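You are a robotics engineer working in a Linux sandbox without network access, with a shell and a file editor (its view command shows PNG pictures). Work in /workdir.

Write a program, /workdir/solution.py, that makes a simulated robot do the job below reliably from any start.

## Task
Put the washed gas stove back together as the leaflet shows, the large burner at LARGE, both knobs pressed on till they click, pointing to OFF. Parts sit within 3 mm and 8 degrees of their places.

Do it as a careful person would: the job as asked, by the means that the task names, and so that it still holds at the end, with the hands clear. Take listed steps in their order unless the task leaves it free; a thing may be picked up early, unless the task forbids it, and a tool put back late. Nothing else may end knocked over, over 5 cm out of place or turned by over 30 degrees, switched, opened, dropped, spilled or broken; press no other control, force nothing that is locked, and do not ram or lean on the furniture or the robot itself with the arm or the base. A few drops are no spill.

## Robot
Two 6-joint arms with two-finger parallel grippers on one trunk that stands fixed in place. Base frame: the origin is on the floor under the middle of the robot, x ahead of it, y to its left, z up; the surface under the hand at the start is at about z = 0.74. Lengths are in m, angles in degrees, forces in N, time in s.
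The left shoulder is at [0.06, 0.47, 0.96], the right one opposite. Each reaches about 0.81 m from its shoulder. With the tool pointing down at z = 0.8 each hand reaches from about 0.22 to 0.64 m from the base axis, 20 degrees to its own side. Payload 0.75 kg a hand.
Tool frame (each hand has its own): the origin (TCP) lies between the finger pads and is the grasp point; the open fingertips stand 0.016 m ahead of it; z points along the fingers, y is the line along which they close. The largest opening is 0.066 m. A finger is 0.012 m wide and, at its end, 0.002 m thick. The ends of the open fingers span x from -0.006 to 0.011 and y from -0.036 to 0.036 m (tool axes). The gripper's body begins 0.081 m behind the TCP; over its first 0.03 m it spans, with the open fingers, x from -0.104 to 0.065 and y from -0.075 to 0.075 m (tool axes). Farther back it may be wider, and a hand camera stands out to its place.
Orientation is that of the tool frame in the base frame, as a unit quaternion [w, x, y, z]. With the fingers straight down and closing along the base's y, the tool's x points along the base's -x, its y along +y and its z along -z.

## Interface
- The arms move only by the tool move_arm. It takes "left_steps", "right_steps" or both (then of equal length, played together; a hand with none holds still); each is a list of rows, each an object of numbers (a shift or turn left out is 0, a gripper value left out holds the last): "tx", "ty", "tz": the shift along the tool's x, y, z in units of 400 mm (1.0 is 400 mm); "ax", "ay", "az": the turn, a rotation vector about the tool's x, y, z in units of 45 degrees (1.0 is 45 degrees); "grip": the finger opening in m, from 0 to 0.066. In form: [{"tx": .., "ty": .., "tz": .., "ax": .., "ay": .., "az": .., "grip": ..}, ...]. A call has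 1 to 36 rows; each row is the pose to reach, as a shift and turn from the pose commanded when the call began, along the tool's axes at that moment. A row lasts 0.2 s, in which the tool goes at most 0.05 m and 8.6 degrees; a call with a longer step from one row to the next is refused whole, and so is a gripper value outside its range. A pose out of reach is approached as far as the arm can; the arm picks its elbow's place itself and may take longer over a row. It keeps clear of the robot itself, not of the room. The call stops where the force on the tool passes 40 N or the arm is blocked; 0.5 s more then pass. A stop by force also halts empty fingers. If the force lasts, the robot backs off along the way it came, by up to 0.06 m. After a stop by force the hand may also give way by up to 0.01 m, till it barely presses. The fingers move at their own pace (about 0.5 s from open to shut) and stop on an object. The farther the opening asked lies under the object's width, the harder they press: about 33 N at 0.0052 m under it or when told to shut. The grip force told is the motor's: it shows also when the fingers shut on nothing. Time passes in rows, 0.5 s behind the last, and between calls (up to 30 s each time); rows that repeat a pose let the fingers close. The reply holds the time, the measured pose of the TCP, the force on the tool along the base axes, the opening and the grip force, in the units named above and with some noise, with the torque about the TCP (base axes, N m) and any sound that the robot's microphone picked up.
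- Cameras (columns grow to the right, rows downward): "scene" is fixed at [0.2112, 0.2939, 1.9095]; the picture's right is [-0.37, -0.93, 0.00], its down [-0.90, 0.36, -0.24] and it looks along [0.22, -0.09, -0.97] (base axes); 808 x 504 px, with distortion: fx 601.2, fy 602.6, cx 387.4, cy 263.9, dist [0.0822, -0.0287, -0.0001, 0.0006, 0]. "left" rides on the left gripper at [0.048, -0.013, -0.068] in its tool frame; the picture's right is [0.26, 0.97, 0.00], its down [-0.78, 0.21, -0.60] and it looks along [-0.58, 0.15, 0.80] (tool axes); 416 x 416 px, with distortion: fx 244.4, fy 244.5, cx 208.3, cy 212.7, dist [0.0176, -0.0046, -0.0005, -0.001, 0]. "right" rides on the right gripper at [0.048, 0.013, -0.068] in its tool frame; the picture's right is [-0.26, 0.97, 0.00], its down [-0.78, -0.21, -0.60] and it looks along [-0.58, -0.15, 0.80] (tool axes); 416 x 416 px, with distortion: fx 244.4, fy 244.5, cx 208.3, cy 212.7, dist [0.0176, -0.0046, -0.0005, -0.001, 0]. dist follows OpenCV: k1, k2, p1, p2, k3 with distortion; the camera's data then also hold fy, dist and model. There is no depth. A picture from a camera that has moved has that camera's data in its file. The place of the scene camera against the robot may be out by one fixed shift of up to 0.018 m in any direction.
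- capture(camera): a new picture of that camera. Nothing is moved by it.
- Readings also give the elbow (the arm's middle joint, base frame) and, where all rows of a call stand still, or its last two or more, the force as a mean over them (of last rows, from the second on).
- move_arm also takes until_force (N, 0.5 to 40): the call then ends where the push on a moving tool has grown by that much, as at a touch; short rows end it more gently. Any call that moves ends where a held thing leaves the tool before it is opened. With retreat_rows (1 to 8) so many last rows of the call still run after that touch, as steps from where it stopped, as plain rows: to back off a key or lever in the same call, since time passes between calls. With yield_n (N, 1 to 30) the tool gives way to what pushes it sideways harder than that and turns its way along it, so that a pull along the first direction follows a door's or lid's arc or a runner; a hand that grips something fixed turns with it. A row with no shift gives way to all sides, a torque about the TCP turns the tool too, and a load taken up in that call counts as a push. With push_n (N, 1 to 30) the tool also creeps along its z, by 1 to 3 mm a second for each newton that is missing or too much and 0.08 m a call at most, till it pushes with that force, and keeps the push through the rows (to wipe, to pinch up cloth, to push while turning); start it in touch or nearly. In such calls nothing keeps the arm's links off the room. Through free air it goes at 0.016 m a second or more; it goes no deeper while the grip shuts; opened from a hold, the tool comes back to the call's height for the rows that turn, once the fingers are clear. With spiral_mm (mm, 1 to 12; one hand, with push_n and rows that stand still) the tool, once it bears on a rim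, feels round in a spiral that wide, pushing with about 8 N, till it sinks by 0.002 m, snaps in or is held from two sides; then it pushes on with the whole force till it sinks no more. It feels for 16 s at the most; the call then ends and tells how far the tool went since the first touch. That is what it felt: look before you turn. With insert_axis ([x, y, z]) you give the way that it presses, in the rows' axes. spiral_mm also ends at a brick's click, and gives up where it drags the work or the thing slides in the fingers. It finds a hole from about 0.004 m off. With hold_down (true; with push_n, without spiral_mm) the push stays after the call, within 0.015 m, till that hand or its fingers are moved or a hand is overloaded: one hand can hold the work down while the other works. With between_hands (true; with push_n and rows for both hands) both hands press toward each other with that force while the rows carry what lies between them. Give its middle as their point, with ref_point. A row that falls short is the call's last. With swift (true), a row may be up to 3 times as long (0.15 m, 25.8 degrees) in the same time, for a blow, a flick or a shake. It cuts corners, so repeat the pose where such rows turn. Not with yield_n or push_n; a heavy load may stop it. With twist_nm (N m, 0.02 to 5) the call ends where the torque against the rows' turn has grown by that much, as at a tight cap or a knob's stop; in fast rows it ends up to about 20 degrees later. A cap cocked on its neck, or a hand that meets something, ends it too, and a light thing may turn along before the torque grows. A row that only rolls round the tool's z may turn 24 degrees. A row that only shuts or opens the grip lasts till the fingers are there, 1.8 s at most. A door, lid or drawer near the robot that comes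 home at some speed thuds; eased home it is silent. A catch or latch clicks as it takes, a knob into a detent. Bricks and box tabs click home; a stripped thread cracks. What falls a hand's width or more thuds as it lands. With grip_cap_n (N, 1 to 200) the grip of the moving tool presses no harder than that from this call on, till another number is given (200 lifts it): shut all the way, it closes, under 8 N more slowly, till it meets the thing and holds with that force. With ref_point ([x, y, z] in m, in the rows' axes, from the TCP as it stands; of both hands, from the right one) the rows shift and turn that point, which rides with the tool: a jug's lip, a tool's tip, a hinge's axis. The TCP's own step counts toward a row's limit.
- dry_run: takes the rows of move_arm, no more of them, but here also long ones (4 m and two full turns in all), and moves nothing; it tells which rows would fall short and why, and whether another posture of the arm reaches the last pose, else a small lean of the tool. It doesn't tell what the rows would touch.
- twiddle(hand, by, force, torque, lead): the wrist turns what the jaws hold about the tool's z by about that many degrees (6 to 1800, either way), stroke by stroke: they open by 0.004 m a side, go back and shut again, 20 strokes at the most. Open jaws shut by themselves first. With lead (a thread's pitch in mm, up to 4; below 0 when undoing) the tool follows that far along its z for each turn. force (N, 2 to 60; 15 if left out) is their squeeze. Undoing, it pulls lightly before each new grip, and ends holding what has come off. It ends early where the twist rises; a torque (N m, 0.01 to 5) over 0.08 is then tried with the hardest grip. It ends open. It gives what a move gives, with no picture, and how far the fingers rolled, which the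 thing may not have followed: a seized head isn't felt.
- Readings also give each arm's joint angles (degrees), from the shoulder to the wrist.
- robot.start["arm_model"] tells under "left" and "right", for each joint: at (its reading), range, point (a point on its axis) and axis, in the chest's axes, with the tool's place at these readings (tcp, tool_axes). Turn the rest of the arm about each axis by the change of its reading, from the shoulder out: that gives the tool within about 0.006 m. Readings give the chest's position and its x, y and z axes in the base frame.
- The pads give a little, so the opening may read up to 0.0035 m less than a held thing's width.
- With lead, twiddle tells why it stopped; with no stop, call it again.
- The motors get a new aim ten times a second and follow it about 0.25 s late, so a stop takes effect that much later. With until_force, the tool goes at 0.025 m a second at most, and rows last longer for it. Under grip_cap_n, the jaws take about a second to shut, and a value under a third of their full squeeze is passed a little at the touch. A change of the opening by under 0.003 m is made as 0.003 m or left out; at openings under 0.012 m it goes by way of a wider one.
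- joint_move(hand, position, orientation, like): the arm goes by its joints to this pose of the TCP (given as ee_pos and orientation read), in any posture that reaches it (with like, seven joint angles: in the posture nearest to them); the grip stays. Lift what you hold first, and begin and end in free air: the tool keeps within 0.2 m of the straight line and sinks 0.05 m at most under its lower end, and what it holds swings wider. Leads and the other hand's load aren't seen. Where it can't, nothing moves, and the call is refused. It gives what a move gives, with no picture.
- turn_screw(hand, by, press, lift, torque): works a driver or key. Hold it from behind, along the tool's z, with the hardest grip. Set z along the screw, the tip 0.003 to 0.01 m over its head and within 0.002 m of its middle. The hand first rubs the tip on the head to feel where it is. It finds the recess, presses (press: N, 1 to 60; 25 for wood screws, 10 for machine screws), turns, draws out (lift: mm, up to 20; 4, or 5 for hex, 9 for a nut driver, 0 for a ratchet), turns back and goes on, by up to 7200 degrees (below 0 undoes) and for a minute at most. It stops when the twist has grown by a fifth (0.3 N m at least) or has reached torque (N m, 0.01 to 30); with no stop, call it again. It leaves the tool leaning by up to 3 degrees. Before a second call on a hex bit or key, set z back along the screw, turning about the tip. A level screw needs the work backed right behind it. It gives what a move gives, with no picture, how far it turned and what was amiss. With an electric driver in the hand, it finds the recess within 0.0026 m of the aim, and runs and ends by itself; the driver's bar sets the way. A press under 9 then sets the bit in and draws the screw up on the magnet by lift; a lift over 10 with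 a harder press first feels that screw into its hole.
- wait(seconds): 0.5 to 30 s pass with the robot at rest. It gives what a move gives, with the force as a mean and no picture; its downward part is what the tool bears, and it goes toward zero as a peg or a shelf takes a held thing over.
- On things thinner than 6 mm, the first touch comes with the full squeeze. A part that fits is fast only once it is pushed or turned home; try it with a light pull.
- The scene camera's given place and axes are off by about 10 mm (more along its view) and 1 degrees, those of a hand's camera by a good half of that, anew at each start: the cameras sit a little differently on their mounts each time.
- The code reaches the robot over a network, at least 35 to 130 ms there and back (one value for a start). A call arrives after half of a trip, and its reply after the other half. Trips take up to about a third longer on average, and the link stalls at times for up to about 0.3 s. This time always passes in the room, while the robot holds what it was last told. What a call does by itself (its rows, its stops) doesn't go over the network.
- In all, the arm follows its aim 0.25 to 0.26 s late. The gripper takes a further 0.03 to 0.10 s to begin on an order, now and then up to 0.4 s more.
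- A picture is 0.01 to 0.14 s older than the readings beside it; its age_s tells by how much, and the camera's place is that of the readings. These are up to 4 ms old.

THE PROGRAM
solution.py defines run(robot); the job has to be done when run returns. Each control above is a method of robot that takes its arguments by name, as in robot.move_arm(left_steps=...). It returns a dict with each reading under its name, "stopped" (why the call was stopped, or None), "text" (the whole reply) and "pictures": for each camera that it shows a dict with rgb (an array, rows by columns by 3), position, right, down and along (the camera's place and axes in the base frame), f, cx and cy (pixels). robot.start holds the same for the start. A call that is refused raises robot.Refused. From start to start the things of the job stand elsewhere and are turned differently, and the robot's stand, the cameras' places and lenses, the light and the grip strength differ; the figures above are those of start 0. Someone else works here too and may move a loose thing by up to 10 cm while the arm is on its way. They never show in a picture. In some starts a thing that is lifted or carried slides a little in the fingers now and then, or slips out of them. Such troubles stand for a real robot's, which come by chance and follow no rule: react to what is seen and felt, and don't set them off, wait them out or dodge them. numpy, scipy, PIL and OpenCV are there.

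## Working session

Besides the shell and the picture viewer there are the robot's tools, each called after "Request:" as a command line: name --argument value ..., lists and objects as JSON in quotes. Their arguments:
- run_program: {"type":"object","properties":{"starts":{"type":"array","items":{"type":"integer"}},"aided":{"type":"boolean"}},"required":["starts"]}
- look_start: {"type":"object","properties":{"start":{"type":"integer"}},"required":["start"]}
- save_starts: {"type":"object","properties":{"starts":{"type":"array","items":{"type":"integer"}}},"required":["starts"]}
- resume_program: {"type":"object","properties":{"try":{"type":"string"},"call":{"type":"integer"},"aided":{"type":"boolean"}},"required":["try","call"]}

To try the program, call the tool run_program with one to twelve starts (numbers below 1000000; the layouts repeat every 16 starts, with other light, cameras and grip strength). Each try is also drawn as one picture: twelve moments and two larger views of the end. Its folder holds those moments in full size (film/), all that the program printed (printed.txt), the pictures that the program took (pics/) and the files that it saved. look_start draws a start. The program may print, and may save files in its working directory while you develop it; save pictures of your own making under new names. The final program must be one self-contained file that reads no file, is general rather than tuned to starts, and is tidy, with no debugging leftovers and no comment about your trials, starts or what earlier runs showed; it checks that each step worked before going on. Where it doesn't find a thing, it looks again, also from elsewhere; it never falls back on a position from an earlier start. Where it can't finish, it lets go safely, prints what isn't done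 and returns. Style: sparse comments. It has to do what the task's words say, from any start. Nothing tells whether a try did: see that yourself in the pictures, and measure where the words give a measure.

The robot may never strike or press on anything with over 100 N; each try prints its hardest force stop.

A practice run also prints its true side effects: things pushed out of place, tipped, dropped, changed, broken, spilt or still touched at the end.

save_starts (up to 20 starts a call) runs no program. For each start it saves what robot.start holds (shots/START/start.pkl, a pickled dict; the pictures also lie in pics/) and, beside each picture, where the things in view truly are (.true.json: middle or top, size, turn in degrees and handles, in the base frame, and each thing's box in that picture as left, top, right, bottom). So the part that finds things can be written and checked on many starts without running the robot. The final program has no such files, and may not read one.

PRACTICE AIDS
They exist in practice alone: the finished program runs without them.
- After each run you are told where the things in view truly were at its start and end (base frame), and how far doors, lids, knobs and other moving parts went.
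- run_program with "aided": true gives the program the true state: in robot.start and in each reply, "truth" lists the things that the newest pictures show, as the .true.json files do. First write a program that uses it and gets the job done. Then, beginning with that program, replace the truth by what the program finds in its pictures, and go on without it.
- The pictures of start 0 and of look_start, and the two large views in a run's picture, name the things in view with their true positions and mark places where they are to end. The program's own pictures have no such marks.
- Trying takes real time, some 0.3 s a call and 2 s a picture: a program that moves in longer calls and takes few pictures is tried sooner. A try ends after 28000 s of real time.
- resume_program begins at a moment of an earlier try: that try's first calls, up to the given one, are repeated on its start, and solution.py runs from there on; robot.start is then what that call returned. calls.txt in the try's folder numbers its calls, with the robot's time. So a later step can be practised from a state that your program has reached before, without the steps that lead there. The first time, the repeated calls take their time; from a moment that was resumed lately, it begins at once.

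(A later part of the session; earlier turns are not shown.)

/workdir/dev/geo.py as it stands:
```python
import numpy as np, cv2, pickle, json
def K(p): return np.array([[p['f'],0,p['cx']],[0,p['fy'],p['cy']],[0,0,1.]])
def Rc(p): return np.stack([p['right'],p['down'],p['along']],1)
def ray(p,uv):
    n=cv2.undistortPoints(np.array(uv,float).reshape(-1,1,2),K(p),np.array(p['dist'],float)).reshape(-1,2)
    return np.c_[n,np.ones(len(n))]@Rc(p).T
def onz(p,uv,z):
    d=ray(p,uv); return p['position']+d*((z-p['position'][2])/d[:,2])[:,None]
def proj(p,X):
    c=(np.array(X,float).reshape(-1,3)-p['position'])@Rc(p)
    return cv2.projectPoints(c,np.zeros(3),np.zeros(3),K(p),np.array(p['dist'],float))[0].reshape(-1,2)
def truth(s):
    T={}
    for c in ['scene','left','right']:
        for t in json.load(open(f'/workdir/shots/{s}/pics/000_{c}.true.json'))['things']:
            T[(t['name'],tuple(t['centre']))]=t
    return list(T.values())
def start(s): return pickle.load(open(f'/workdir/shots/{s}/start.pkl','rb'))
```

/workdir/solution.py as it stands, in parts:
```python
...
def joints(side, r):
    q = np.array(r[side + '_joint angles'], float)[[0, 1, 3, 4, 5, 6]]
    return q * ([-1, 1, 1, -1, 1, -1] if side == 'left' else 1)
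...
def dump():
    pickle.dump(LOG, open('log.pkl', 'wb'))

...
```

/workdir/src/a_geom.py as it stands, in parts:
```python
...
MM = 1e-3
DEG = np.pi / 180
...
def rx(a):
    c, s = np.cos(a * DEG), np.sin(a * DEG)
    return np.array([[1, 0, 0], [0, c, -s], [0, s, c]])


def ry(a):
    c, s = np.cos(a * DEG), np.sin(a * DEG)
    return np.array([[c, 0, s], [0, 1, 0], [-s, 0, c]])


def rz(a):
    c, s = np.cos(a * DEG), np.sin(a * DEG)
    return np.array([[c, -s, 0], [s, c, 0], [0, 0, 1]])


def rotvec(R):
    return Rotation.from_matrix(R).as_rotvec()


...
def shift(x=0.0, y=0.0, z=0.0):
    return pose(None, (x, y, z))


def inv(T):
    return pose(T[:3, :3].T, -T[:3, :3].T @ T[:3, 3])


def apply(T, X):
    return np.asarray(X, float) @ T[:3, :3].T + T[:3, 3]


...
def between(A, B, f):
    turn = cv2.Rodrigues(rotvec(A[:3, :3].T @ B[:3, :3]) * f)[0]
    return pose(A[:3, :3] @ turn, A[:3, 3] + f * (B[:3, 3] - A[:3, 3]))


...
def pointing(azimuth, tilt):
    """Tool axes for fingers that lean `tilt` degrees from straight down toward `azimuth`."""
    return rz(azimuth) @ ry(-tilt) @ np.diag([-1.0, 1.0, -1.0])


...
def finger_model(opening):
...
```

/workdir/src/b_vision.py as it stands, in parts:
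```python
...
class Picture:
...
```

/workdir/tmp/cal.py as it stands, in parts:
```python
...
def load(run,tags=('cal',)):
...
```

```bash
cd /workdir && cat solution.py | sed -n 95,200p; cat tmp/cal.py tmp/cal2.py tmp/cal3.py tmp/fing.py; cat tmp/truth.txt | head -40
```

```text
    if q is None or not (25 < q[2] < 145 and q[1] < 66 and 12 < q[4] < 120 and abs(q[3]) < 90 and abs(q[5]) < 170):
        print('skip', tag); return
    if np.linalg.norm(p - a.p) > 0.1 and a.p[2] < 0.9:
        for h in (0.06, 0.04):
            if ik(s, a.p + [0, 0, h], a.R) is not None: a.go(a.p + [0, 0, h]); break
    if np.linalg.norm(p - a.p) > 0.1 and ik(s, p + [0, 0, 0.05], R) is not None: a.goq(ik(s, p + [0, 0, 0.05], R), rate=6)
    a.goq(q, tag, hold=2, rate=6); a.cap(tag)

def run(robot):
    A = {s: Arm(robot, s) for s in ('left', 'right')}
    T = {}
    for t in robot.start['truth']: T.setdefault(t['name'], []).append(np.array(t['centre']))
    S = T['table-top gas stove'][0]
    park = {'left': [0.30, 0.5, 1.0], 'right': [0.30, -0.5, 1.0]}
    try:
        for s in A: A[s].sync(park[s], DOWN)
        a = A['left']; a.cap('scene', 'scene')
        p0 = np.array([0.55, 0.17, 0.86]); a.goq(ik('left', p0 + [0, 0, 0.06], ori(-30, 0))); a.go(p0, hold=1)
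        for w in (0.066, 0.05, 0.035, 0.02, 0.01, 0.0):
            a.go(a.p, grip=w, hold=4, tag='fing'); a.cap(f'fing')
        a.go(a.p + [0, 0, 0.04], grip=0.066)
        p0 = S + [0.022, -0.10, 0.075]; R0 = ori(azi('left', p0), 35); q0 = ik('left', p0, R0)
        a.goq(ik('left', p0 + [0, 0, 0.03], R0), 'far')
        sg = np.sign(ik('left', p0 - [0, 0, 0.01], R0) - q0); sg[[0, 3, 5]] = 1
        print('stroke', ik('left', p0 - [0, 0, 0.01], R0) - q0)
        for d in ([0, 0, 0], [0, 0, 0], [2, 0, 0], [2, 2, 0], [0, -2, 0], [-2, 0, 1], [0, 0, 0]):
            q = ik('left', p0 + np.array(d) * 1e-3, R0)
            pre = q - sg * [1.0, 2.5, 2.0, 2, 2, 2]
            a.send([fk('left', pre + (q - pre) * f) for f in (0, 0, 0.25, 0.5, 0.75, 1, 1)], f'rep {d}'); a.cap('rep')
        for k in range(3):
            a.last = robot.wait(seconds=2); print(a.last['left_ee_pos'])
        for k in range(4):
            a.go(a.p - [0, 0, 0.004], tag='down', hold=1); a.cap('rep')
        a.go(a.p + [0, 0, 0.06])
        for n in ['small burner base', 'stove knob', 'large burner cap', 'large flame ring', 'small flame ring', 'small burner cap', 'drip pan', 'pan support']:
            c = min(T[n], key=lambda c: np.linalg.norm(c - SH['left'])); big = n in ('drip pan', 'pan support')
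            look(a, n, c, 0.11 if big else 0.05, -20, up=0.005)
            look(a, n, c, 0.11 if big else 0.05, 0, 50, up=0.01)
            look(a, n, c, 0.11 if big else 0.05, 20, -50, up=0.025)
            if big: look(a, n, c, 0.11, 25, 10, up=0.02)
        a.go(a.p + [0, 0, 0.05]); a.goq(ik('left', [0.42, 0.12, 0.95], ori(-30, 0)))
        b = A['right']
        c = T['large burner base'][0]
        for tl, dz, up in ((-20, 0, 0.005), (0, 50, 0.01), (20, -50, 0.025), (30, 0, 0.02)): look(b, 'large burner base', c, 0.05, tl, dz, up=up)
        b.go(b.p + [0, 0, 0.08])
        b.goq(ik('right', [0.40, -0.06, 0.94], ori(65, 45)), hold=2); b.cap('other')
        a.go(a.p, ori(10, 0), hold=2); b.cap('other')
        a.go(a.p, ori(-90, 0), hold=2); b.cap('other')
        a.go(a.p, ori(-140, 0), hold=2); b.cap('other')
    finally:
        dump()
import sys,pickle; sys.path.insert(0,'dev')
from vis1 import *; from mont import mont
import base1 as B
def stove(g):
    hx,hy,xj,rj,hj,xs,rc,hc,yd,rd1,rd2,xd,rs,hs=g
    b=[Box('steel',(-hx,-hy,-0.002),(hx,hy,0),n=60),Box('red',(-hx+.003,-hy+.003,-0.045),(hx-.003,hy-.003,-0.002),n=0.6)]
    for y in (0.1,-0.1):
        b+=[Tube('brass',rj,0,hj,c=(xj,y)),Tube('black',rc,0,hc,c=(xs,y)),Tube('steel',rs,hc,hs,c=(xs,y))]
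    return b+[Tube('dot',rd1,0,1e-4,c=(xd,yd)),Tube('dot',rd2,0,1e-4,c=(xd,-yd))]
G=np.array([.115,.2,.025,.014,.018,-.087,.0105,.003,.168,.008,.006,-.087,.004,.016])
board=[Box('board',(-.3,-.44,-.06),(.33,.44,-.054),n=0.6)]
def coarse(pic,scene,mask):
    P,uv,n,jump,_=outline(pic,scene,0,mask)
    X=tf(scene[0][1],P); f=cv2.GaussianBlur(pic.feat,(0,0),2.0)
    gx,gy=cv2.Sobel(f,-1,1,0),cv2.Sobel(f,-1,0,1); gx[mask>0]=0; gy[mask>0]=0
    best=(-1,)
    for c in np.radians(np.arange(-6,6.1,2)):
        u=pic.px(X@rvm([0,0,c]).T); S=np.stack(np.meshgrid(np.arange(-44,45,2),np.arange(-44,45,2)),-1).reshape(-1,1,2)
        m=(u[None]+S).astype(np.float32)
        g=cv2.remap(gx,m,None,1)*n[None,:,:1]+cv2.remap(gy,m,None,1)*n[None,:,1:]
        sc=np.clip((g*jump/(jump**2).sum(1)[:,None]).sum(2),0,0.8).sum(1); k=sc.argmax()
        if sc[k]>best[0]: best=(sc[k],c,S[k,0])
    _,c,s=best
    return pose(rvm([-s[1]/270,s[0]/270,0])@rvm([0,0,c]))
def load(run,tags=('cal',)):
    L=pickle.load(open(f'runs/{run}/log.pkl','rb')); out=[]
    st=[t for l in L for t in l[4].get('truth',[]) if 'gas stove' in t['name']][0]
    R=B.rz(st['yaw']+90); TS=pose(R,np.array(st['centre'])*[1,1,0]+[0,0,.8]+R@[-0.007,0,0])
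    for t,s,p,Rc,r in L:
        if t in tags and s in r['pictures']:
            pic=Pic(r['pictures'][s]); m=fingers_rough(pic,s); T=inv(pic.T)@TS
            sc=lambda T:[(stove(G),T),(board,T)]
            T=coarse(pic,sc(T),m)@T
            x,info=fit([pic],lambda x:[sc(nudge(x)@T)],np.zeros(6),[.02]*3+[.1]*3,(14,10,6,4,3,2),[m],[0])
            out.append(dict(pic=pic,mask=m,T=nudge(x)@T,side=s,r=r,info=info,cmd=(p,Rc)))
    return TS,out
if __name__=='__main__':
    TS,V=load('006_start4')
    pickle.dump((TS,V),open('tmp/cal4.pkl','wb'))
    for v in V:
        E=(TS@inv(v['T']))@inv(v['pic'].T); C=TS@inv(v['T'])
        print(v['info']['n'],round(v['info']['good'],2),round(v['info']['rms'],2),((C[:3,3]-v['pic'].T[:3,3])*1e3).round(1),B.rv(E[:3,:3]).round(1),B.joints('left',v['r']))
    mont([draw(v['pic'],[(stove(G),v['T']),(board,v['T'])],v['mask'],1) for v in V[:8]],'tmp/a.png',4)
import sys; sys.path.insert(0,'tmp')
from cal import *
TS,V=pickle.load(open('tmp/cal4.pkl','rb'))
gs=np.full(len(G),.002)
g,Ts,sd=fitgeo([v['pic'] for v in V],[v['mask'] for v in V],lambda g,T,v:[(stove(g),T),(board,T)],G,gs,[v['T'] for v in V],reaches=(5,4,3,2,2))
print(dict(zip('hx,hy,xj,rj,hj,xs,rc,hc,yd,rd1,rd2,xd,rs,hs'.split(','),(g*1e3).round(2).tolist()))); print((sd*1e3).round(2))
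for v,T in zip(V,Ts): v['T']=T
pickle.dump((TS,V),open('tmp/cal4b.pkl','wb')); np.save('tmp/g.npy',g)
L=pickle.load(open('runs/004_start11/log.pkl','rb'))
I={t:r['pictures']['left']['rgb'][::-1,::-1] for t,s,p,R,r in L if 'left' in r['pictures']}
def c(t,x,y,h=52): return cv2.resize(I[t][y-h:y+h,x-h:x+h],(416,416),interpolation=cv2.INTER_CUBIC)
def gam(i): return (255*(i/255.)**0.55).astype(np.uint8)
mont([c('jetlow',222,215),c('spin',226,215,26),c('spin0',228,215,34),c('spinlow',228,228,34),c('small burner base low',205,243),c('small burner base',202,205),gam(c('stove knob',210,172,60)),gam(c('above',200,230,80)),gam(c('stove knob low',210,170,60)),gam(c('large burner cap low',265,135,64)),c('large burner base low',320,190),gam(c('large burner cap low',80,330,80))],'tmp/a.png',4)
import sys; sys.path.insert(0,'tmp')
from cal import *
np.set_printoptions(suppress=True,linewidth=170,precision=2)
TS,V=pickle.load(open(sys.argv[1],'rb'))
side=sys.argv[2]; V=[v for v in V if v['side']==side]
def axes(side,q):
    R=B.rz(q[0]); p=B.SH[side]; A=[(p,R[:,2]),(p,R[:,1])]
    p=p+R@B.ry(q[1]+B.BEND)@[0,0,B.L1]; A.append((p,R[:,1]))
    R=R@B.ry(q[1]+q[2]-90); A.append((p,R[:,0])); p=p+R[:,0]*B.L2
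    R=R@B.rx(q[3]); A.append((p,R[:,1])); R=R@B.ry(q[4]); A.append((p,R[:,0]))
    return A
def grav(side,q):
    A=axes(side,q); p,R=B.fk(side,q)
    ms=[(1,.8,(A[1][0]*.3+A[2][0]*.7)),(2,.75,(A[2][0]+A[4][0])/2),(4,.2,A[4][0]+R[:,2]*.05),(5,.6,p-R[:,2]*.1-R[:,0]*.03)]
    return np.array([sum(np.cross(c-A[j][0],[0,0,-9.81*m])@A[j][1] for k,m,c in ms if k>=j) for j in range(6)])
D=[]
for v in V:
    r=v['r']; Tt=pose(B.qmat(r[side+'_orientation']),r[side+'_ee_pos']); q=B.joints(side,r)
    D.append((q,v['pic'].T,inv(v['T']),grav(side,q),inv(Tt)@v['pic'].T))
print('mount',np.mean([d[4][:3,3] for d in D],0)*1e3,np.std([d[4][:3,3] for d in D],0)*1e3)
print('grav',np.mean([d[3] for d in D],0),np.std([d[3] for d in D],0))
def model(x,d):
    q,Tc,_,g,_=d
    p0,R0=B.fk(side,q); p1,R1=B.fk(side,q+x[:6]+x[6:12]*g)
    return pose(R1,p1)@inv(pose(R0,p0))@Tc@nudge(x[12:18]*[1e-3,1e-3,1e-3,.01745,.01745,.01745])
def res(x,sig):
    S=TS@nudge(np.r_[x[18:21]*1e-3,0,0,x[21]*.01745]); out=[]
    for d in D:
        C=model(x,d); M=S@d[2]; E=M@inv(C); pt=tf(C,[0,0,.2])
        out.append(np.r_[(tf(E,pt)-pt)*1e3,B.rv(E[:3,:3])*5])
    return np.r_[np.concatenate(out),x/sig]
for name,sig in [('off',[3]*6+[1e-4]*6+[5]*3+[.7]*3+[1,1,3,.5]),('off+sag',[3]*6+[2]*6+[5]*3+[.7]*3+[1,1,3,.5])]:
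    o=least_squares(res,np.zeros(22),args=(np.array(sig),),loss='soft_l1'); x=o.x
    r=o.fun[:-22].reshape(-1,6)/[1,1,1,5,5,5]
    print(name,'off',x[:6],'sag',x[6:12],'mount',x[12:18],'stove',x[18:],'\n rms',np.sqrt((r**2).mean(0)),np.median(abs(r),0))
if len(sys.argv)>3:
  for d,rr in zip(D,r): print(rr,d[3])
import sys; sys.path.insert(0,'tmp')
from cal import *
import geo
np.set_printoptions(suppress=True,linewidth=170,precision=2)
L=pickle.load(open('runs/007_start0/log.pkl','rb'))
def fingers(g,w):
    zt,xa,xb,t,xc,xd,tb,y0,y1=g; zb=-0.03; out=[]
    for s in (1,-1):
        a,b=sorted((s*(w/2+y1),s*(w/2+y1+tb))); c,d=sorted((s*(w/2+y0),s*(w/2+y0+t)))
        out.append(Box('black',(xc,a,zb),(xd,b,zt),n=(8,2,40),top=(xa,c,xb,d)))
    return out
g0=np.array([16,-2,7,2,-22,22,12,0,0])*1e-3
def mount(r,s): 
    return inv(pose(B.qmat(r[s+'_orientation']),r[s+'_ee_pos']))@Pic(r['pictures'][s]).T
d0=geo.start(0)
P=[(Pic(r['pictures']['left']),r['left_gripper_width']) for t,s,p,R,r in L if t=='fing' and 'left' in r['pictures']]
T0=inv(mount(d0,'left'))

g0=np.array([16,-2,7,2,-15,17,10,0,0])*1e-3
def search(pic,w,T,g):
    f=cv2.GaussianBlur(pic.feat[...,0],(0,0),2.5); gx,gy=cv2.Sobel(f,-1,1,0),cv2.Sobel(f,-1,0,1)
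    P,uv,n,jump,idx=outline(pic,[(fingers(g,w),T)],0)
    S=np.stack(np.meshgrid(*[np.arange(-14,14.1,1.4)]*3),-1).reshape(-1,1,3)*1e-3
    m=pic.px(tf(T,P[None]+S)).astype(np.float32)
    gg=(cv2.remap(gx,m,None,1)*n[:,0]+cv2.remap(gy,m,None,1)*n[:,1])*np.sign(jump[:,0])
    k=np.clip(gg,0,0.6).sum(1).argmax(); return T@pose(None,S[k,0])
pics=[];W=[];Ts=[];N=[]
for s in list(range(16))+[16,19,23,35]:
    d=geo.start(s)
    for side in ('left','right'):
        pic=Pic(d['pictures'][side]); pics.append(pic); W.append(d[side+'_gripper_width']); N.append(inv(mount(d,side)))
for pic,w in P[:4]: pics.append(pic); W.append(w); N.append(T0)
g=g0
for it in range(2):
    Ts=[search(p,w,T,g) for p,w,T in zip(pics,W,N)]
    g,Ts,sd=fitgeo(pics,[None]*len(pics),lambda g,T,v:[(fingers(g,W[v]),T)],g,np.array([0,2,2,1,4,4,4,1,2])*1e-3,Ts,tsig=(.01,.01,.01,.005,.005,.005),reaches=(14,10,6,4,3))
    E=np.array([np.r_[(inv(n)@T)[:3,3]*1e3,B.rv((inv(n)@T)[:3,:3])] for n,T in zip(N,Ts)])
    print(g*1e3,sd*1e3,'\n',E[:40].mean(0),E[:40].std(0),'\n',E[0],'\n',E[40:])
mont([draw(pics[k],[(fingers(g,W[k]),Ts[k])],None,1) for k in (0,1,6,9,41,42,43,23)],'tmp/a.png',4)
== 0 [0.4597, 0.352, 1.016] [0.3485, -0.0464, 0.9788] [0.0002, 0.0001, 0.9601] [0.2112 0.2939 1.9095] 601.2 244.4 (504, 808, 3)
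    blue work board [0.622, 0.168, 0.743] [0.876, 0.66, 0.006] -91.0 0 
    drip pan [0.452, -0.129, 0.752] [0.119, 0.119, 0.012] -91.0 0 
    drip pan [0.454, 0.502, 0.752] [0.119, 0.119, 0.012] -171.0 0 
    large burner base [0.338, -0.151, 0.761] [0.056, 0.056, 0.03] 139.0 0 
    large burner cap [0.361, 0.377, 0.754] [0.058, 0.058, 0.016] -91.0 0 
    large flame ring [0.418, 0.113, 0.752] [0.054, 0.054, 0.013] -135.0 0 
    pan support [0.646, -0.194, 0.776] [0.138, 0.138, 0.061] -59.0 0 
    pan support [0.678, 0.507, 0.776] [0.138, 0.138, 0.061] 49.0 0 
    small burner base [0.387, 0.282, 0.761] [0.042, 0.042, 0.03] -146.0 0 
    small burner cap [0.32, 0.169, 0.754] [0.044, 0.044, 0.016] -177.0 0 
    small flame ring [0.305, 0.069, 0.752] [0.04, 0.04, 0.013] -24.0 0 
    stove knob [0.315, 0.313, 0.758] [0.037, 0.037, 0.025] -15.0 0 
    stove knob [0.372, -0.004, 0.758] [0.037, 0.037, 0.025] -165.0 0 
    table-top gas stove [0.597, 0.169, 0.782] [0.404, 0.245, 0.072] -91.0 0 
    tomato carton [0.39, 0.711, 0.759] [0.095, 0.054, 0.038] -4.0 0 
== 1 [0.3359, 0.25, 1.0878] [0.3509, -0.0107, 0.9783] [0.0001, 0.0001, 0.9601] [0.2465 0.1299 1.9094] 500.9 244.4 (504, 808, 3)
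    blue work board [0.607, 0.193, 0.743] [0.876, 0.66, 0.006] -90.0 0 
    drip pan [0.384, -0.136, 0.752] [0.119, 0.119, 0.012] 31.0 0 
    drip pan [0.451, 0.52, 0.752] [0.119, 0.119, 0.012] -7.0 0 
    large burner base [0.404, 0.028, 0.761] [0.056, 0.056, 0.03] -90.0 0 
    large burner cap [0.343, 0.398, 0.754] [0.058, 0.058, 0.016] -90.0 0 
    large flame ring [0.304, 0.239, 0.752] [0.054, 0.054, 0.013] -59.0 0 
    pan support [0.649, -0.14, 0.776] [0.138, 0.138, 0.061] -19.0 0 
    pan support [0.66, 0.535, 0.776] [0.138, 0.138, 0.061] 113.0 0 
    small burner base [0.408, 0.151, 0.761] [0.042, 0.042, 0.03] 48.0 0 
    small burner cap [0.302, 0.085, 0.754] [0.044, 0.044, 0.016] -179.0 0 
    small flame ring [0.395, 0.289, 0.752] [0.04, 0.04, 0.013] 154.0 0 
    stove knob [0.309, 0.325, 0.758] [0.037, 0.037, 0.025] 164.0 0 
    stove knob [0.311, 0.156, 0.758] [0.037, 0.037, 0.025] 42.0 0 
    table-top gas stove [0.582, 0.193, 0.782] [0.404, 0.245, 0.072] -90.0 0 
== 2 [0.3124, 0.167, 1.0726] [0.3276, -0.1322, 1.0339] [-0.0, 0.0, 0.96] [0.2151 0.3    1.9138] 673.2 244.4 (504, 808, 3)
    blue work board [0.615, 0.153, 0.743] [0.876, 0.66, 0.006] -90.0 0 
    drip pan [0.407, -0.217, 0.752] [0.119, 0.119, 0.012] -136.0 0 
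    drip pan [0.45, 0.453, 0.752] [0.119, 0.119, 0.012] -90.0 0 
    large burner base [0.413, -0.012, 0.761] [0.056, 0.056, 0.03] -90.0 0 
    large burner cap [0.316, 0.456, 0.754] [0.058, 0.058, 0.016] 81.0 0 
    large flame ring [0.386, 0.226, 0.752] [0.054, 0.054, 0.013] -136.0 0 
    pan support [0.644, -0.246, 0.776] [0.138, 0.138, 0.061] -105.0 0 
    pan support [0.665, 0.536, 0.776] [0.138, 0.138, 0.061] -174.0 0 
```

View /workdir/start0/pics/000_scene.png

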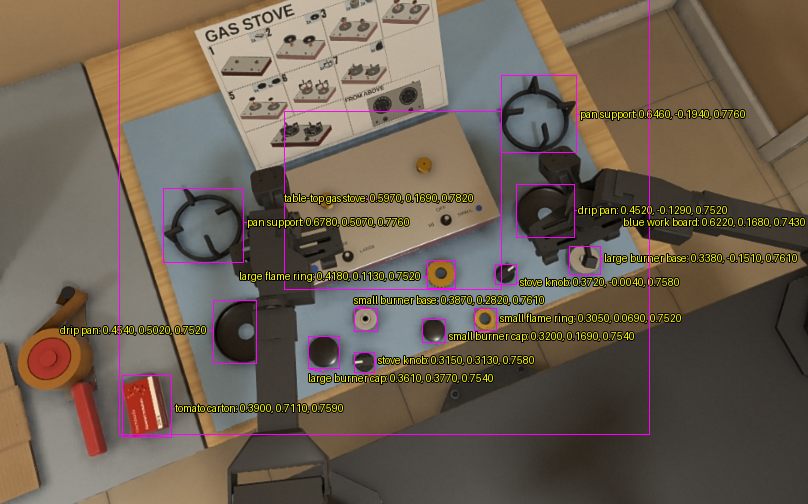

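```bash
cd /workdir && grep '^==' tmp/truth.txt | cut -c1-170; grep -E 'board|gas stove' tmp/truth.txt | paste - - | awk '{$1="";print}' | cut -c1-200; grep -vE '^==|board|stove|pan |burner|ring' tmp/truth.txt | sort | uniq | cut -c1-110 | head -40
```

```text
== 0 [0.4597, 0.352, 1.016] [0.3485, -0.0464, 0.9788] [0.0002, 0.0001, 0.9601] [0.2112 0.2939 1.9095] 601.2 244.4 (504, 808, 3)
== 1 [0.3359, 0.25, 1.0878] [0.3509, -0.0107, 0.9783] [0.0001, 0.0001, 0.9601] [0.2465 0.1299 1.9094] 500.9 244.4 (504, 808, 3)
== 2 [0.3124, 0.167, 1.0726] [0.3276, -0.1322, 1.0339] [-0.0, 0.0, 0.96] [0.2151 0.3    1.9138] 673.2 244.4 (504, 808, 3)
== 3 [0.267, 0.1135, 1.0664] [0.3825, -0.1653, 0.9809] [0.0, -0.0, 0.96] [0.1703 0.3896 2.2171] 690.5 244.4 (504, 808, 3)
== 4 [0.3493, 0.0425, 0.9793] [0.3471, -0.2325, 1.0461] [0.0001, 0.0, 0.96] [0.1453 0.0034 1.8998] 609.5 244.4 (504, 808, 3)
== 5 [0.3461, 0.235, 1.0246] [0.3396, -0.0912, 0.9799] [0.0001, 0.0001, 0.9602] [ 0.1038 -0.1219  1.8455] 510.0 244.4 (504, 808, 3)
== 6 [0.3446, 0.2378, 1.0884] [0.3351, -0.1101, 1.0471] [-0.0, -0.0001, 0.96] [0.2503 0.0887 1.9163] 547.6 244.4 (504, 808, 3)
== 7 [0.3539, 0.2669, 1.0963] [0.3479, -0.0513, 0.979] [-0.0001, 0.0001, 0.9601] [0.1476 0.9411 1.5258] 666.1 244.4 (504, 808, 3)
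== 8 [0.2979, 0.1919, 1.1002] [0.277, -0.0817, 1.069] [0.0, 0.0, 0.96] [ 0.0993 -0.1325  2.2256] 690.5 244.4 (504, 808, 3)
== 9 [0.3461, 0.0667, 0.9795] [0.3131, -0.278, 1.1116] [-0.0001, -0.0, 0.96] [0.1702 0.1372 1.8758] 631.2 244.4 (504, 808, 3)
== 10 [0.371, 0.1927, 1.0265] [0.2835, -0.0519, 1.0387] [-0.0, -0.0001, 0.9603] [0.3034 0.1848 1.9314] 564.3 244.4 (504, 808, 3)
== 11 [0.3571, 0.218, 1.0664] [0.3488, -0.0473, 1.0228] [0.0, 0.0001, 0.9602] [0.1249 0.3396 1.8313] 652.8 244.4 (504, 808, 3)
== 12 [0.3209, 0.2678, 1.0903] [0.343, -0.081, 1.0178] [-0.0001, 0.0, 0.9599] [-0.0741  0.8654  1.9586] 690.5 244.4 (504, 808, 3)
== 13 [0.3531, 0.225, 1.0688] [0.343, -0.0776, 0.9797] [0.0002, -0.0001, 0.9598] [0.1632 0.2735 2.2316] 690.5 244.4 (504, 808, 3)
== 14 [0.3384, 0.1026, 0.98] [0.3203, -0.15, 1.028] [0.0, -0.0001, 0.9601] [0.024  0.2992 2.1577] 690.5 244.4 (504, 808, 3)
== 15 [0.3007, 0.291, 1.102] [0.2841, -0.0447, 1.0404] [0.0001, 0.0001, 0.96] [0.2557 0.2154 1.908 ] 548.1 244.4 (504, 808, 3)
 work board [0.622, 0.168, 0.743] [0.876, 0.66, 0.006] -91.0 0 table-top gas stove [0.597, 0.169, 0.782] [0.404, 0.245, 0.072] -91.0 0
 work board [0.607, 0.193, 0.743] [0.876, 0.66, 0.006] -90.0 0 table-top gas stove [0.582, 0.193, 0.782] [0.404, 0.245, 0.072] -90.0 0
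 work board [0.615, 0.153, 0.743] [0.876, 0.66, 0.006] -90.0 0 table-top gas stove [0.59, 0.153, 0.782] [0.404, 0.245, 0.072] -90.0 0
 gas stove [0.668, 0.147, 0.782] [0.404, 0.245, 0.072] -89.0 0 blue work board [0.626, 0.018, 0.743] [0.876, 0.66, 0.006] -89.0 0
 gas stove [0.601, 0.018, 0.782] [0.404, 0.245, 0.072] -89.0 0 blue work board [0.583, 0.126, 0.743] [0.876, 0.66, 0.006] -91.0 0
 gas stove [0.559, 0.126, 0.782] [0.404, 0.245, 0.072] -91.0 0 table-top gas stove [0.595, 0.147, 0.782] [0.404, 0.245, 0.072] -91.0 0
 work board [0.585, 0.158, 0.743] [0.876, 0.66, 0.006] -91.0 0 table-top gas stove [0.56, 0.158, 0.782] [0.404, 0.245, 0.072] -91.0 0
 gas stove [0.565, 0.134, 0.782] [0.404, 0.245, 0.072] -90.0 0 blue work board [0.592, 0.026, 0.743] [0.876, 0.66, 0.006] -90.0 0
 gas stove [0.567, 0.026, 0.782] [0.404, 0.245, 0.072] -90.0 0 blue work board [0.678, 0.177, 0.743] [0.876, 0.66, 0.006] -90.0 0
 gas stove [0.653, 0.177, 0.782] [0.404, 0.245, 0.072] -90.0 0 blue work board [0.572, 0.206, 0.743] [0.876, 0.66, 0.006] -90.0 0
 gas stove [0.547, 0.205, 0.782] [0.404, 0.245, 0.072] -90.0 0 table-top gas stove [0.595, 0.23, 0.782] [0.404, 0.245, 0.072] -90.0 0
 work board [0.644, 0.191, 0.743] [0.876, 0.66, 0.006] -88.0 0 table-top gas stove [0.62, 0.19, 0.782] [0.404, 0.245, 0.072] -88.0 0
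 work board [0.623, 0.092, 0.743] [0.876, 0.66, 0.006] -90.0 0 table-top gas stove [0.599, 0.092, 0.782] [0.404, 0.245, 0.072] -90.0 0
 gas stove [0.588, 0.23, 0.782] [0.404, 0.245, 0.072] -91.0 0
    tomato carton [0.39, 0.711, 0.759] [0.095, 0.054, 0.038] -4.0 0 
```

```bash
cd /workdir && cat tmp/fr.py; python3 -c "
import sys; sys.path.insert(0,'dev')
import geo
d=geo.start(0); print({k:v for k,v in d['pictures']['left'].items() if k!='rgb'}); print(d.keys())
import pickle
L=pickle.load(open('runs/007_start0/log.pkl','rb'))
print(L[3][4]['text'])
for l in L[1:3]: print(l[0], l[4]['text'][:600])
"; grep -E '^(rep|down|far|stroke|\[)' runs/007_start0/printed.txt | cut -c1-200
```

```text
import sys,pickle; sys.path.insert(0,'dev')
import numpy as np, base1 as B
np.set_printoptions(suppress=True,linewidth=170,precision=2)
src=open('tmp/cal3.py').read(); exec(src[src.index('def axes'):src.index('D=[]')])
for run in ('006_start4','007_start0'):
  L=pickle.load(open(f'runs/{run}/log.pkl','rb'))
  for side in ('left','right'):
    D=[];prev=None
    for t,s,p,R,r in L:
        if s!=side or r['pictures']: continue
        q=B.joints(s,r); c=B.ik(s,p,R)
        if prev is not None and not t.startswith('rep'): D.append((q-c,q-prev,grav(s,q)))
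        prev=q
    if len(D)<5: continue
    D=np.array(D); print(run,side,len(D))
    for j in range(6):
        k=np.abs(D[:,1,j])>0.5; s=np.sign(D[k,1,j]); g=D[k,2,j]
        A=np.c_[-s,g] if j in (1,2,3,4) else np.c_[-s]
        x=np.linalg.lstsq(A,D[k,0,j],rcond=None)[0]; print('  ',j,k.sum(),x.round(3),'rms',(A@x-D[k,0,j]).std().round(2),'mean',(D[k,0,j]-A@x).mean().round(2))
{'position': array([0.4141, 0.3384, 1.0848]), 'right': array([-0.2538,  0.9672,  0.0119]), 'down': array([0.7884, 0.1997, 0.5818]), 'along': array([ 0.5604,  0.1571, -0.8132]), 'f': 244.4, 'cx': 208.3, 'cy': 212.7, 'fy': 244.5, 'dist': array([ 0.0176, -0.0046, -0.0005, -0.001 ,  0.    ]), 'model': 'radial', 'age_s': 0.126}
dict_keys(['stopped', 'text', 'clock', 'left_ee_pos', 'left_orientation', 'left_contact_force', 'left_moment', 'left_gripper_width', 'left_grasp_force', 'left_joint angles', 'left_elbow', 'right_ee_pos', 'right_orientation', 'right_contact_force', 'right_moment', 'right_gripper_width', 'right_grasp_force', 'right_joint angles', 'right_elbow', 'chest position', 'chest axes', 'pictures', 'arm_model'])
clock: 10.8
left_ee_pos: [0.5481, 0.1726, 0.8466]
left_orientation: [-0.013, 0.261, 0.965, 0.003]
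left_contact_force: [1.5, -2.0, -0.7]
left_mean force: [2.2, -1.31, 0.4]
left_moment: [0.02, 0.03, -0.01]
left_gripper_width: 0.0659
left_grasp_force: 0.1
left_joint angles: [31.3, 54.8, 0.0, 42.6, 0.1, 84.2, 1.0]
left_elbow: [0.299, 0.325, 1.0852]
right_ee_pos: [0.2993, -0.4987, 0.9959]
right_orientation: [-0.007, -0.001, 1.0, 0.001]
right_contact_force: [0.8, 0.4, 0.7]
right_mean force: [1.52, 0.25, 0.19]
right_moment: [-0.01, 0.04, -0.03]
right_gripper_width: 0.0659
right_grasp_force: 0.1
right_joint angles: [-6.8, -20.4, 0.0, 123.1, 0.0, 78.1, -6.9]
right_elbow: [0.012, -0.464, 1.262]
left joints allow a turn about the tool's z of: [170.0, -170.0]
chest position: [0.0002, 0.0001, 0.9601]
chest axes: [[1.0, 0.0, 0.0], [0.0, 1.0, 0.0], [0.0, 0.0, 1.0]]
 clock: 8.0
left_ee_pos: [0.5491, 0.1722, 0.9087]
left_orientation: [-0.013, 0.261, 0.965, 0.004]
left_contact_force: [-4.4, 3.0, -0.6]
left_moment: [0.07, -0.06, -0.02]
left_gripper_width: 0.0659
left_grasp_force: 0.1
left_joint angles: [31.3, 54.7, 0.0, 30.7, 0.1, 96.2, 1.0]
left_elbow: [0.299, 0.3249, 1.0851]
right_ee_pos: [0.2995, -0.4986, 0.9961]
right_orientation: [-0.007, -0.001, 1.0, 0.001]
right_contact_force: [1.1, -0.2, -0.5]
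right_moment: [0.01, 0.01, -0.02]
right_gripper_width: 0.0659
right_grasp_force: 0.1
right_joint angles: [-6.8, -20.3, 0.0, 123.1, 0.0, 78.1, -6.9]
right_elbow:
 clock: 9.2
left_ee_pos: [0.5482, 0.1725, 0.8468]
left_orientation: [-0.013, 0.261, 0.965, 0.003]
left_contact_force: [2.7, -2.1, 0.1]
left_moment: [0.05, 0.02, 0.0]
left_gripper_width: 0.0659
left_grasp_force: 0.1
left_joint angles: [31.3, 54.8, 0.0, 42.5, 0.1, 84.2, 1.0]
left_elbow: [0.2989, 0.3249, 1.084]
right_ee_pos: [0.2994, -0.4986, 0.996]
right_orientation: [-0.007, -0.001, 1.0, 0.001]
right_contact_force: [1.4, 0.4, 0.3]
right_moment: [0.02, 0.0, -0.02]
right_gripper_width: 0.0659
right_grasp_force: 0.0
right_joint angles: [-6.8, -20.3, 0.0, 123.1, 0.0, 78.1, -6.9]
right_elbow: [0.012,
far l 23.4 [0.619 0.069 0.887] err [ -0.9   4.2 -15.8] dq [ 0.25  1.44 -0.47  0.1   0.93 -0.3 ] F [0.7, -0.1, 0.1] 0.0659 
stroke [ 0.00000000e+00  6.97680624e-01  5.91142619e-01 -1.74499072e-16
rep [0, 0, 0] l 25.4 [0.619 0.069 0.857] err [ -3.5  -0.5 -10. ] dq [-0.25  0.63  0.33 -0.1  -0.06 -0.6 ] F [0.5, -0.7, 1.5] 0.0659 
rep [0, 0, 0] l 27.4 [0.619 0.069 0.857] err [-3.1 -1.2 -9.2] dq [-0.15  0.83 -0.27 -0.4   0.44  0.1 ] F [-0.1, -1.0, 0.9] 0.0659 
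rep [2, 0, 0] l 29.4 [0.621 0.069 0.857] err [ -3.1   0.8 -10.9] dq [-0.06  0.61  0.54 -0.1  -0.15  0.03] F [0.5, 0.6, 1.1] 0.0659 
rep [2, 2, 0] l 31.4 [0.621 0.071 0.857] err [-4.3  0.4 -9.7] dq [-0.22  0.38  0.71  0.23  0.   -0.6 ] F [0.8, -0.6, 1.8] 0.0659 
rep [0, -2, 0] l 33.6 [0.619 0.067 0.857] err [-5.  -0.6 -9.3] dq [-0.28  0.46  0.45 -0.24  0.29 -0.37] F [1.4, -0.2, 1.0] 0.0659 
rep [-2, 0, 1] l 35.6 [0.617 0.069 0.858] err [-3.2 -0.8 -9.2] dq [-0.13  0.7   0.01 -0.4   0.19  0.17] F [0.0, -1.0, 0.9] 0.0659 
rep [0, 0, 0] l 37.6 [0.619 0.069 0.857] err [-4.4 -1.3 -8.9] dq [-0.25  0.53  0.33 -0.4   0.14  0.1 ] F [1.1, -0.2, 0.4] 0.0659 
[0.6147, 0.0683, 0.8466]
[0.6147, 0.0684, 0.846]
[0.6147, 0.0687, 0.8455]
down l 46.2 [0.619 0.069 0.853] err [-4.1 -0.4 -9.1] dq [-0.15  0.56  0.28 -0.4   0.27  0.2 ] F [-0.8, -0.6, 1.5] 0.0659 
down l 47.3 [0.619 0.069 0.849] err [-3.7 -0.8 -8.7] dq [-0.15  0.57  0.15 -0.4   0.28  0.3 ] F [0.0, -0.1, 0.7] 0.0659 
down l 48.4 [0.619 0.069 0.845] err [-3.4 -0.6 -8.6] dq [-0.15  0.68  0.13 -0.4   0.28  0.3 ] F [0.6, -0.5, 0.8] 0.0659 
down l 49.4 [0.619 0.069 0.841] err [-4.2  0.2 -9.2] dq [-0.15  0.38  0.64 -0.4  -0.02  0.3 ] F [-0.1, -0.7, 0.9] 0.0659 
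```

```bash
cd /workdir && cat > src/c_arm.py <<'EOF'
# ---------------------------------------------------------------- arms

UPPER, FORE, HAND = np.hypot(0.3, 0.05955), 0.3, 0.2
BEND = np.arctan2(0.05955, 0.3) / DEG
WRIST_TO_TOOL = ry(-90) @ pointing(0, 0)
FRICTION = np.array([0.2, 0.6, 0.5, 0.15, 0.15, 0.35])
RANGE = np.array([(-110, 110), (-60, 66), (26, 150), (-110, 110), (14, 120), (-168, 168)])


def frames(q):
    """Origin and axes of the shoulder, elbow, wrist and tool, from the shoulder."""
    waist = rz(q[0])
    elbow = waist @ ry(q[1] + BEND)[:, 2] * UPPER
    forearm = waist @ ry(q[1] + q[2] - 90) @ rx(q[3])
    wrist = elbow + forearm[:, 0] * FORE
    tool = forearm @ ry(q[4]) @ rx(q[5]) @ WRIST_TO_TOOL
    return pose(waist), pose(forearm, elbow), pose(forearm, wrist), pose(tool, wrist + tool[:, 2] * HAND)


def sag(q):
    """How far each joint comes to rest from its command under the arm's weight, in degrees."""
    waist, elbow, wrist, tool = frames(q)
    weight = apply(tool, [-0.03, 0, -0.1])

    def lever(point, axis):
        return np.cross(weight - point, [0, 0, -1.0]) @ axis

    return np.array([0, 0.25 + 1.8 * np.hypot(*wrist[:2, 3]), 1.25 * lever(elbow[:3, 3], waist[:3, 1]),
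                     5.5 * lever(wrist[:3, 3], wrist[:3, 0]), 4.0 * lever(wrist[:3, 3], wrist[:3, 1]), 0])


class Arm:
    """One arm. Poses are true ones, as far as the joint offsets have been calibrated."""

    def __init__(self, robot, name):
        self.robot, self.name, self.side = robot, name, 1 if name == "left" else -1
        self.shoulder = np.array([0.06, 0.47 * self.side, 0.96])
        self.offsets, self.trim = np.zeros(6), np.zeros(6)
        self.take(robot.start)
        self.command = self.read
        self.given_mount = self.mount = inv(self.read) @ Picture(robot.start["pictures"][name]).T

    def forward(self, q):
        return shift(*self.shoulder) @ frames(q)[3]

    def inverse(self, T):
        w = T[:3, 3] - HAND * T[:3, 2] - self.shoulder
        d = min(np.linalg.norm(w), UPPER + FORE - 1e-6)
        bend = np.arccos((d * d - UPPER ** 2 - FORE ** 2) / (2 * UPPER * FORE))
        rise = np.arctan2(np.hypot(w[0], w[1]), w[2]) - np.arctan2(FORE * np.sin(bend), UPPER + FORE * np.cos(bend))
        q = np.array([np.arctan2(w[1], w[0]), rise, bend]) / DEG + [0, -BEND, BEND]
        W = (rz(q[0]) @ ry(q[1] + q[2] - 90)).T @ T[:3, :3] @ WRIST_TO_TOOL.T
        wrist = np.arctan2(W[1, 0], -W[2, 0]), np.arccos(np.clip(W[0, 0], -1, 1)), np.arctan2(W[0, 1], W[0, 2])
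        return np.r_[q, np.array(wrist) / DEG]

    def slack(self, T):
        """Degrees that the joint nearest to its limit has to spare."""
        q = self.inverse(T) - self.offsets
        return min((q - RANGE[:, 0]).min(), (RANGE[:, 1] - q).min())

    def take(self, reply):
        w, *xyz = reply[self.name + "_orientation"]
        self.read = pose(Rotation.from_quat([*xyz, w]).as_matrix(), reply[self.name + "_ee_pos"])
        self.opening = reply[self.name + "_gripper_width"]
        self.reply = reply

    @property
    def q(self):
        return self.inverse(self.read) + self.offsets

    @property
    def pose(self):
        return self.forward(self.q)

    def look(self):
        """A new picture and where its camera stands."""
        pic = Picture(self.robot.capture(camera=self.name)["pictures"][self.name])
        self.read = pic.T @ inv(self.given_mount)
        return pic, self.pose @ self.mount

    def fingers(self):
        return finger_model(self.opening), inv(self.mount)

    def send(self, commands, grip=None, **options):
        """Plays commanded poses, with rows put in where a step would be too long."""
        rows, last = [], self.command
        for T in commands:
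            step = inv(last) @ T
            n = int(max(np.linalg.norm(step[:3, 3]) / 0.047, np.linalg.norm(rotvec(step[:3, :3])) / (8.2 * DEG))) + 1
            rows += [between(last, T, (k + 1) / n) for k in range(n)]
            last = T
        while rows:
            part, rows, steps = rows[:36], rows[36:], []
            for T in part:
                D = inv(self.command) @ T
                values = np.r_[D[:3, 3] / 0.4, rotvec(D[:3, :3]) / (45 * DEG)]
                steps.append(dict(zip(("tx", "ty", "tz", "ax", "ay", "az"), map(float, values))))
                if grip is not None:
                    steps[-1]["grip"] = float(grip)
            self.take(self.robot.move_arm(**{self.name + "_steps": steps}, **options))
            self.command = part[-1]
            if self.reply["stopped"] or "out of reach" in self.reply["text"]:
                self.command = self.read
                return False
        return True

    def aim(self, q, heading=0):
        """The command under which the joints stop at q when they come the way of `heading`."""
        return self.forward(q - self.offsets - sag(q) - self.trim + FRICTION * heading)

    def jump(self, T):
        """Goes to T by the robot's own joint move, which also fixes the commanded pose."""
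        T = self.aim(self.inverse(T))
        *xyz, w = map(float, Rotation.from_matrix(T[:3, :3]).as_quat())
        self.take(self.robot.joint_move(hand=self.name, position=[float(v) for v in T[:3, 3]], orientation=[w, *xyz]))
        self.command = T
EOF
cat > dev/tail.py <<'EOF'


# ================= development wrapper =================
import pickle as _pk, traceback as _tb, time as _time
_LOG = []
np.set_printoptions(suppress=True, linewidth=200, precision=2)


class _Rec:
    def __init__(s, robot):
        s._r, s.start, s.Refused = robot, robot.start, robot.Refused
        _LOG.append(('start', {}, robot.start))

    def __getattr__(s, name):
        def call(**kw):
            r = getattr(s._r, name)(**kw)
            _LOG.append((name, kw, r))
            return r
        return call


_run = run


def run(robot):
    try:
        _run(_Rec(robot))
    except Exception:
        print(_tb.format_exc())
    finally:
        _pk.dump(_LOG, open('log.pkl', 'wb'))
EOF
cat > tmp/exp1.py <<'EOF'
def run(robot):
    A = Arm(robot, 'left'); B = Arm(robot, 'right')
    B.jump(pose(pointing(-50, 0), (0.22, -0.66, 1.0)))
    A.jump(pose(pointing(50, 0), (0.22, 0.66, 1.0)))
    robot.capture(camera='scene')
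    rng = np.random.default_rng(0); D = []
    for T0 in (pose(pointing(-40, 35), (0.60, 0.06, 0.89)), pose(pointing(-20, 22), (0.56, 0.27, 0.89))):
        A.send([A.aim(q) for q in np.linspace(A.q, A.inverse(shift(z=0.05) @ T0), 14)] + [A.aim(A.inverse(T0))] * 2)
        for mode in range(4):
            for k in range(18):
                d = rng.normal(size=3) * (1.2 if k % 2 else 2.5) * MM
                if k % 6 == 0: d[2] -= 0.012
                T = shift(*(d + (0.0 if k % 6 != 5 else T0[:3, 3] + [0, 0, 0.008] - A.pose[:3, 3]))) @ A.pose
                q0, q = A.q, A.inverse(T)
                q[[3, 5]] = q0[[3, 5]]
                s = np.clip((q - q0) / 0.03, -1, 1); s[[3, 5]] = 0
                c0 = A.inverse(A.command)
                if mode == 0: rows = [A.aim(q, s)] * 3 + [A.aim(q)]
                if mode == 1: rows = [A.aim(q0 + (q - q0) * f, s) for f in (0, 0.25, 0.5, 0.75, 1, 1, 1)] + [A.aim(q)]
                if mode == 2: rows = [A.aim(q0 + (q - q0) * f, s) for f in (0.33, 0.67, 1)]
                if mode == 3: rows = [A.aim(q, s * f) for f in (0.25, 0.5, 0.7, 0.8, 0.9, 0.95, 1, 1)] + [A.aim(q)]
                A.send(rows)
                D.append((mode, q0, q, A.q, s, c0, A.inverse(rows[-1]), A.pose[:3, 3] - A.forward(q)[:3, 3]))
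    _LOG.append(('D', {}, D))
EOF
cat src/a_geom.py <(echo; echo) src/b_vision.py <(echo; echo) src/c_arm.py tmp/exp1.py dev/tail.py > solution.py; python3 -c "
exec(open('solution.py').read())
import sys; sys.path.insert(0,'dev'); import geo, base1 as B
class R: start=geo.start(0)
a=Arm(R,'left'); print(a.q, B.joints('left',R.start), np.abs(a.pose-a.read).max(), sag(a.q), a.mount)
print(a.inverse(pose(pointing(50, 0), (0.22, 0.66, 1.0))))
T=pose(pointing(-40, 35), (0.60, 0.06, 0.89)); print(a.inverse(T), sag(a.inverse(T)))
"; python3 tmp/fr.py
```

```text
[-16.44  12.34  82.32  -0.03  86.64 -16.32] [-16.4  12.3  82.4  -0.   86.6 -16.2] 2.220446049250313e-16 [ 0.    1.01  0.41 -0.05  0.11  0.  ] [[ 0.26 -0.78 -0.58  0.05]
 [ 0.97  0.2   0.15 -0.01]
 [-0.   -0.6   0.8  -0.07]
 [ 0.    0.    0.    1.  ]]
[ 49.9  -19.69 121.72   0.    77.97  -0.1 ]
[-36.64  50.05  50.16  -2.73  44.87   4.69] [0.   1.26 0.47 0.03 0.33 0.  ]
006_start4 left 35
   0 25 [0.17] rms 0.1 mean 0.0
   1 30 [0.7  0.15] rms 0.16 mean -0.0
   2 33 [0.41 0.17] rms 0.34 mean 0.0
   3 31 [0.12 0.88] rms 0.17 mean 0.0
   4 33 [0.1 0.2] rms 0.26 mean -0.05
   5 32 [0.35] rms 0.22 mean 0.08
007_start0 left 53
   0 25 [0.2] rms 0.18 mean -0.07
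   1 37 [0.62 0.15] rms 0.17 mean -0.01
   2 41 [0.51 0.15] rms 0.33 mean 0.01
   3 25 [0.14 0.88] rms 0.18 mean 0.06
   4 41 [0.12 0.28] rms 0.28 mean -0.02
   5 35 [0.38] rms 0.25 mean -0.08
007_start0 right 5
   0 3 [0.37] rms 0.06 mean -0.16
   1 5 [0.58 0.15] rms 0.14 mean 0.01
   2 5 [0.47 0.14] rms 0.18 mean 0.01
   3 4 [0.08 0.39] rms 0.34 mean 0.04
   4 5 [ 0.18 -0.9 ] rms 0.09 mean 0.02
   5 4 [0.54] rms 0.32 mean -0.28
```

```bash
cd /workdir && sed -i 's/4.0 \* lever(wrist/2.0 * lever(wrist/' src/c_arm.py && cat > dev/build.sh <<'EOF'
#!/bin/bash
# build.sh [dev|final] [extra.py]
cd /workdir
out=solution.py; : > $out
for f in src/*.py $2; do [ -s $out ] && printf '\n\n' >> $out; cat $f >> $out; done
[ "$1" = dev ] && cat dev/tail.py >> $out
python3 -m py_compile $out && wc -l $out
EOF
chmod +x dev/build.sh; dev/build.sh dev tmp/exp1.py
```

```text
677 solution.py
```

Request:
run_program --starts '[7]'

```text
start 7: the program ran to its end; ended at 276 s after 149 calls; force stops 0; side effects: none; picture: runs/008_start7/film.png
truly, at the start (base frame, m): table-top gas stove middle [0.56, 0.158, 0.782], turned -91.0 degrees; drip pan middle [0.417, 0.522, 0.752], turned 179.0 degrees; large burner base middle [0.284, 0.003, 0.761], turned -4.0 degrees; large flame ring middle [0.32, 0.29, 0.752], turned -96.0 degrees; large burner cap middle [0.296, 0.404, 0.754], turned -124.0 degrees; pan support middle [0.668, 0.503, 0.776], turned 122.0 degrees; drip pan middle [0.343, -0.192, 0.752], turned 79.0 degrees; small burner base middle [0.38, 0.391, 0.761], turned 178.0 degrees; small flame ring middle [0.368, 0.111, 0.752], turned 28.0 degrees; small burner cap middle [0.27, -0.064, 0.754], turned -96.0 degrees; pan support middle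 [0.557, -0.211, 0.776], turned -41.0 degrees; stove knob middle [0.3, 0.211, 0.758], turned 132.0 degrees; stove knob middle [0.271, 0.116, 0.758], turned -153.0 degrees; blue work board middle [0.585, 0.158, 0.743], turned -91.0 degrees
truly, at the end (base frame, m): table-top gas stove middle [0.56, 0.158, 0.782], turned -91.0 degrees; drip pan middle [0.417, 0.522, 0.752], turned 179.0 degrees; large burner base middle [0.284, 0.003, 0.761], turned -4.0 degrees; large flame ring middle [0.32, 0.29, 0.752], turned -96.0 degrees; large burner cap middle [0.296, 0.404, 0.754], turned -124.0 degrees; pan support middle [0.668, 0.503, 0.776], turned 122.0 degrees; drip pan middle [0.343, -0.192, 0.752], turned 79.0 degrees; small burner base middle [0.38, 0.391, 0.761], turned 178.0 degrees; small flame ring middle [0.368, 0.111, 0.752], turned 28.0 degrees; small burner cap middle [0.27, -0.064, 0.754], turned -96.0 degrees; pan support middle [0.557, -0.211, 0.776], turned -41.0 degrees; stove knob middle [0.3, 0.211, 0.758], turned 132.0 degrees; stove knob middle [0.271, 0.116, 0.758], turned -153.0 degrees; blue work board middle [0.585, 0.158, 0.743], turned -91.0 degrees; leaflet middle [0.808, 0.155, 0.879], turned -91.0 degrees
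```

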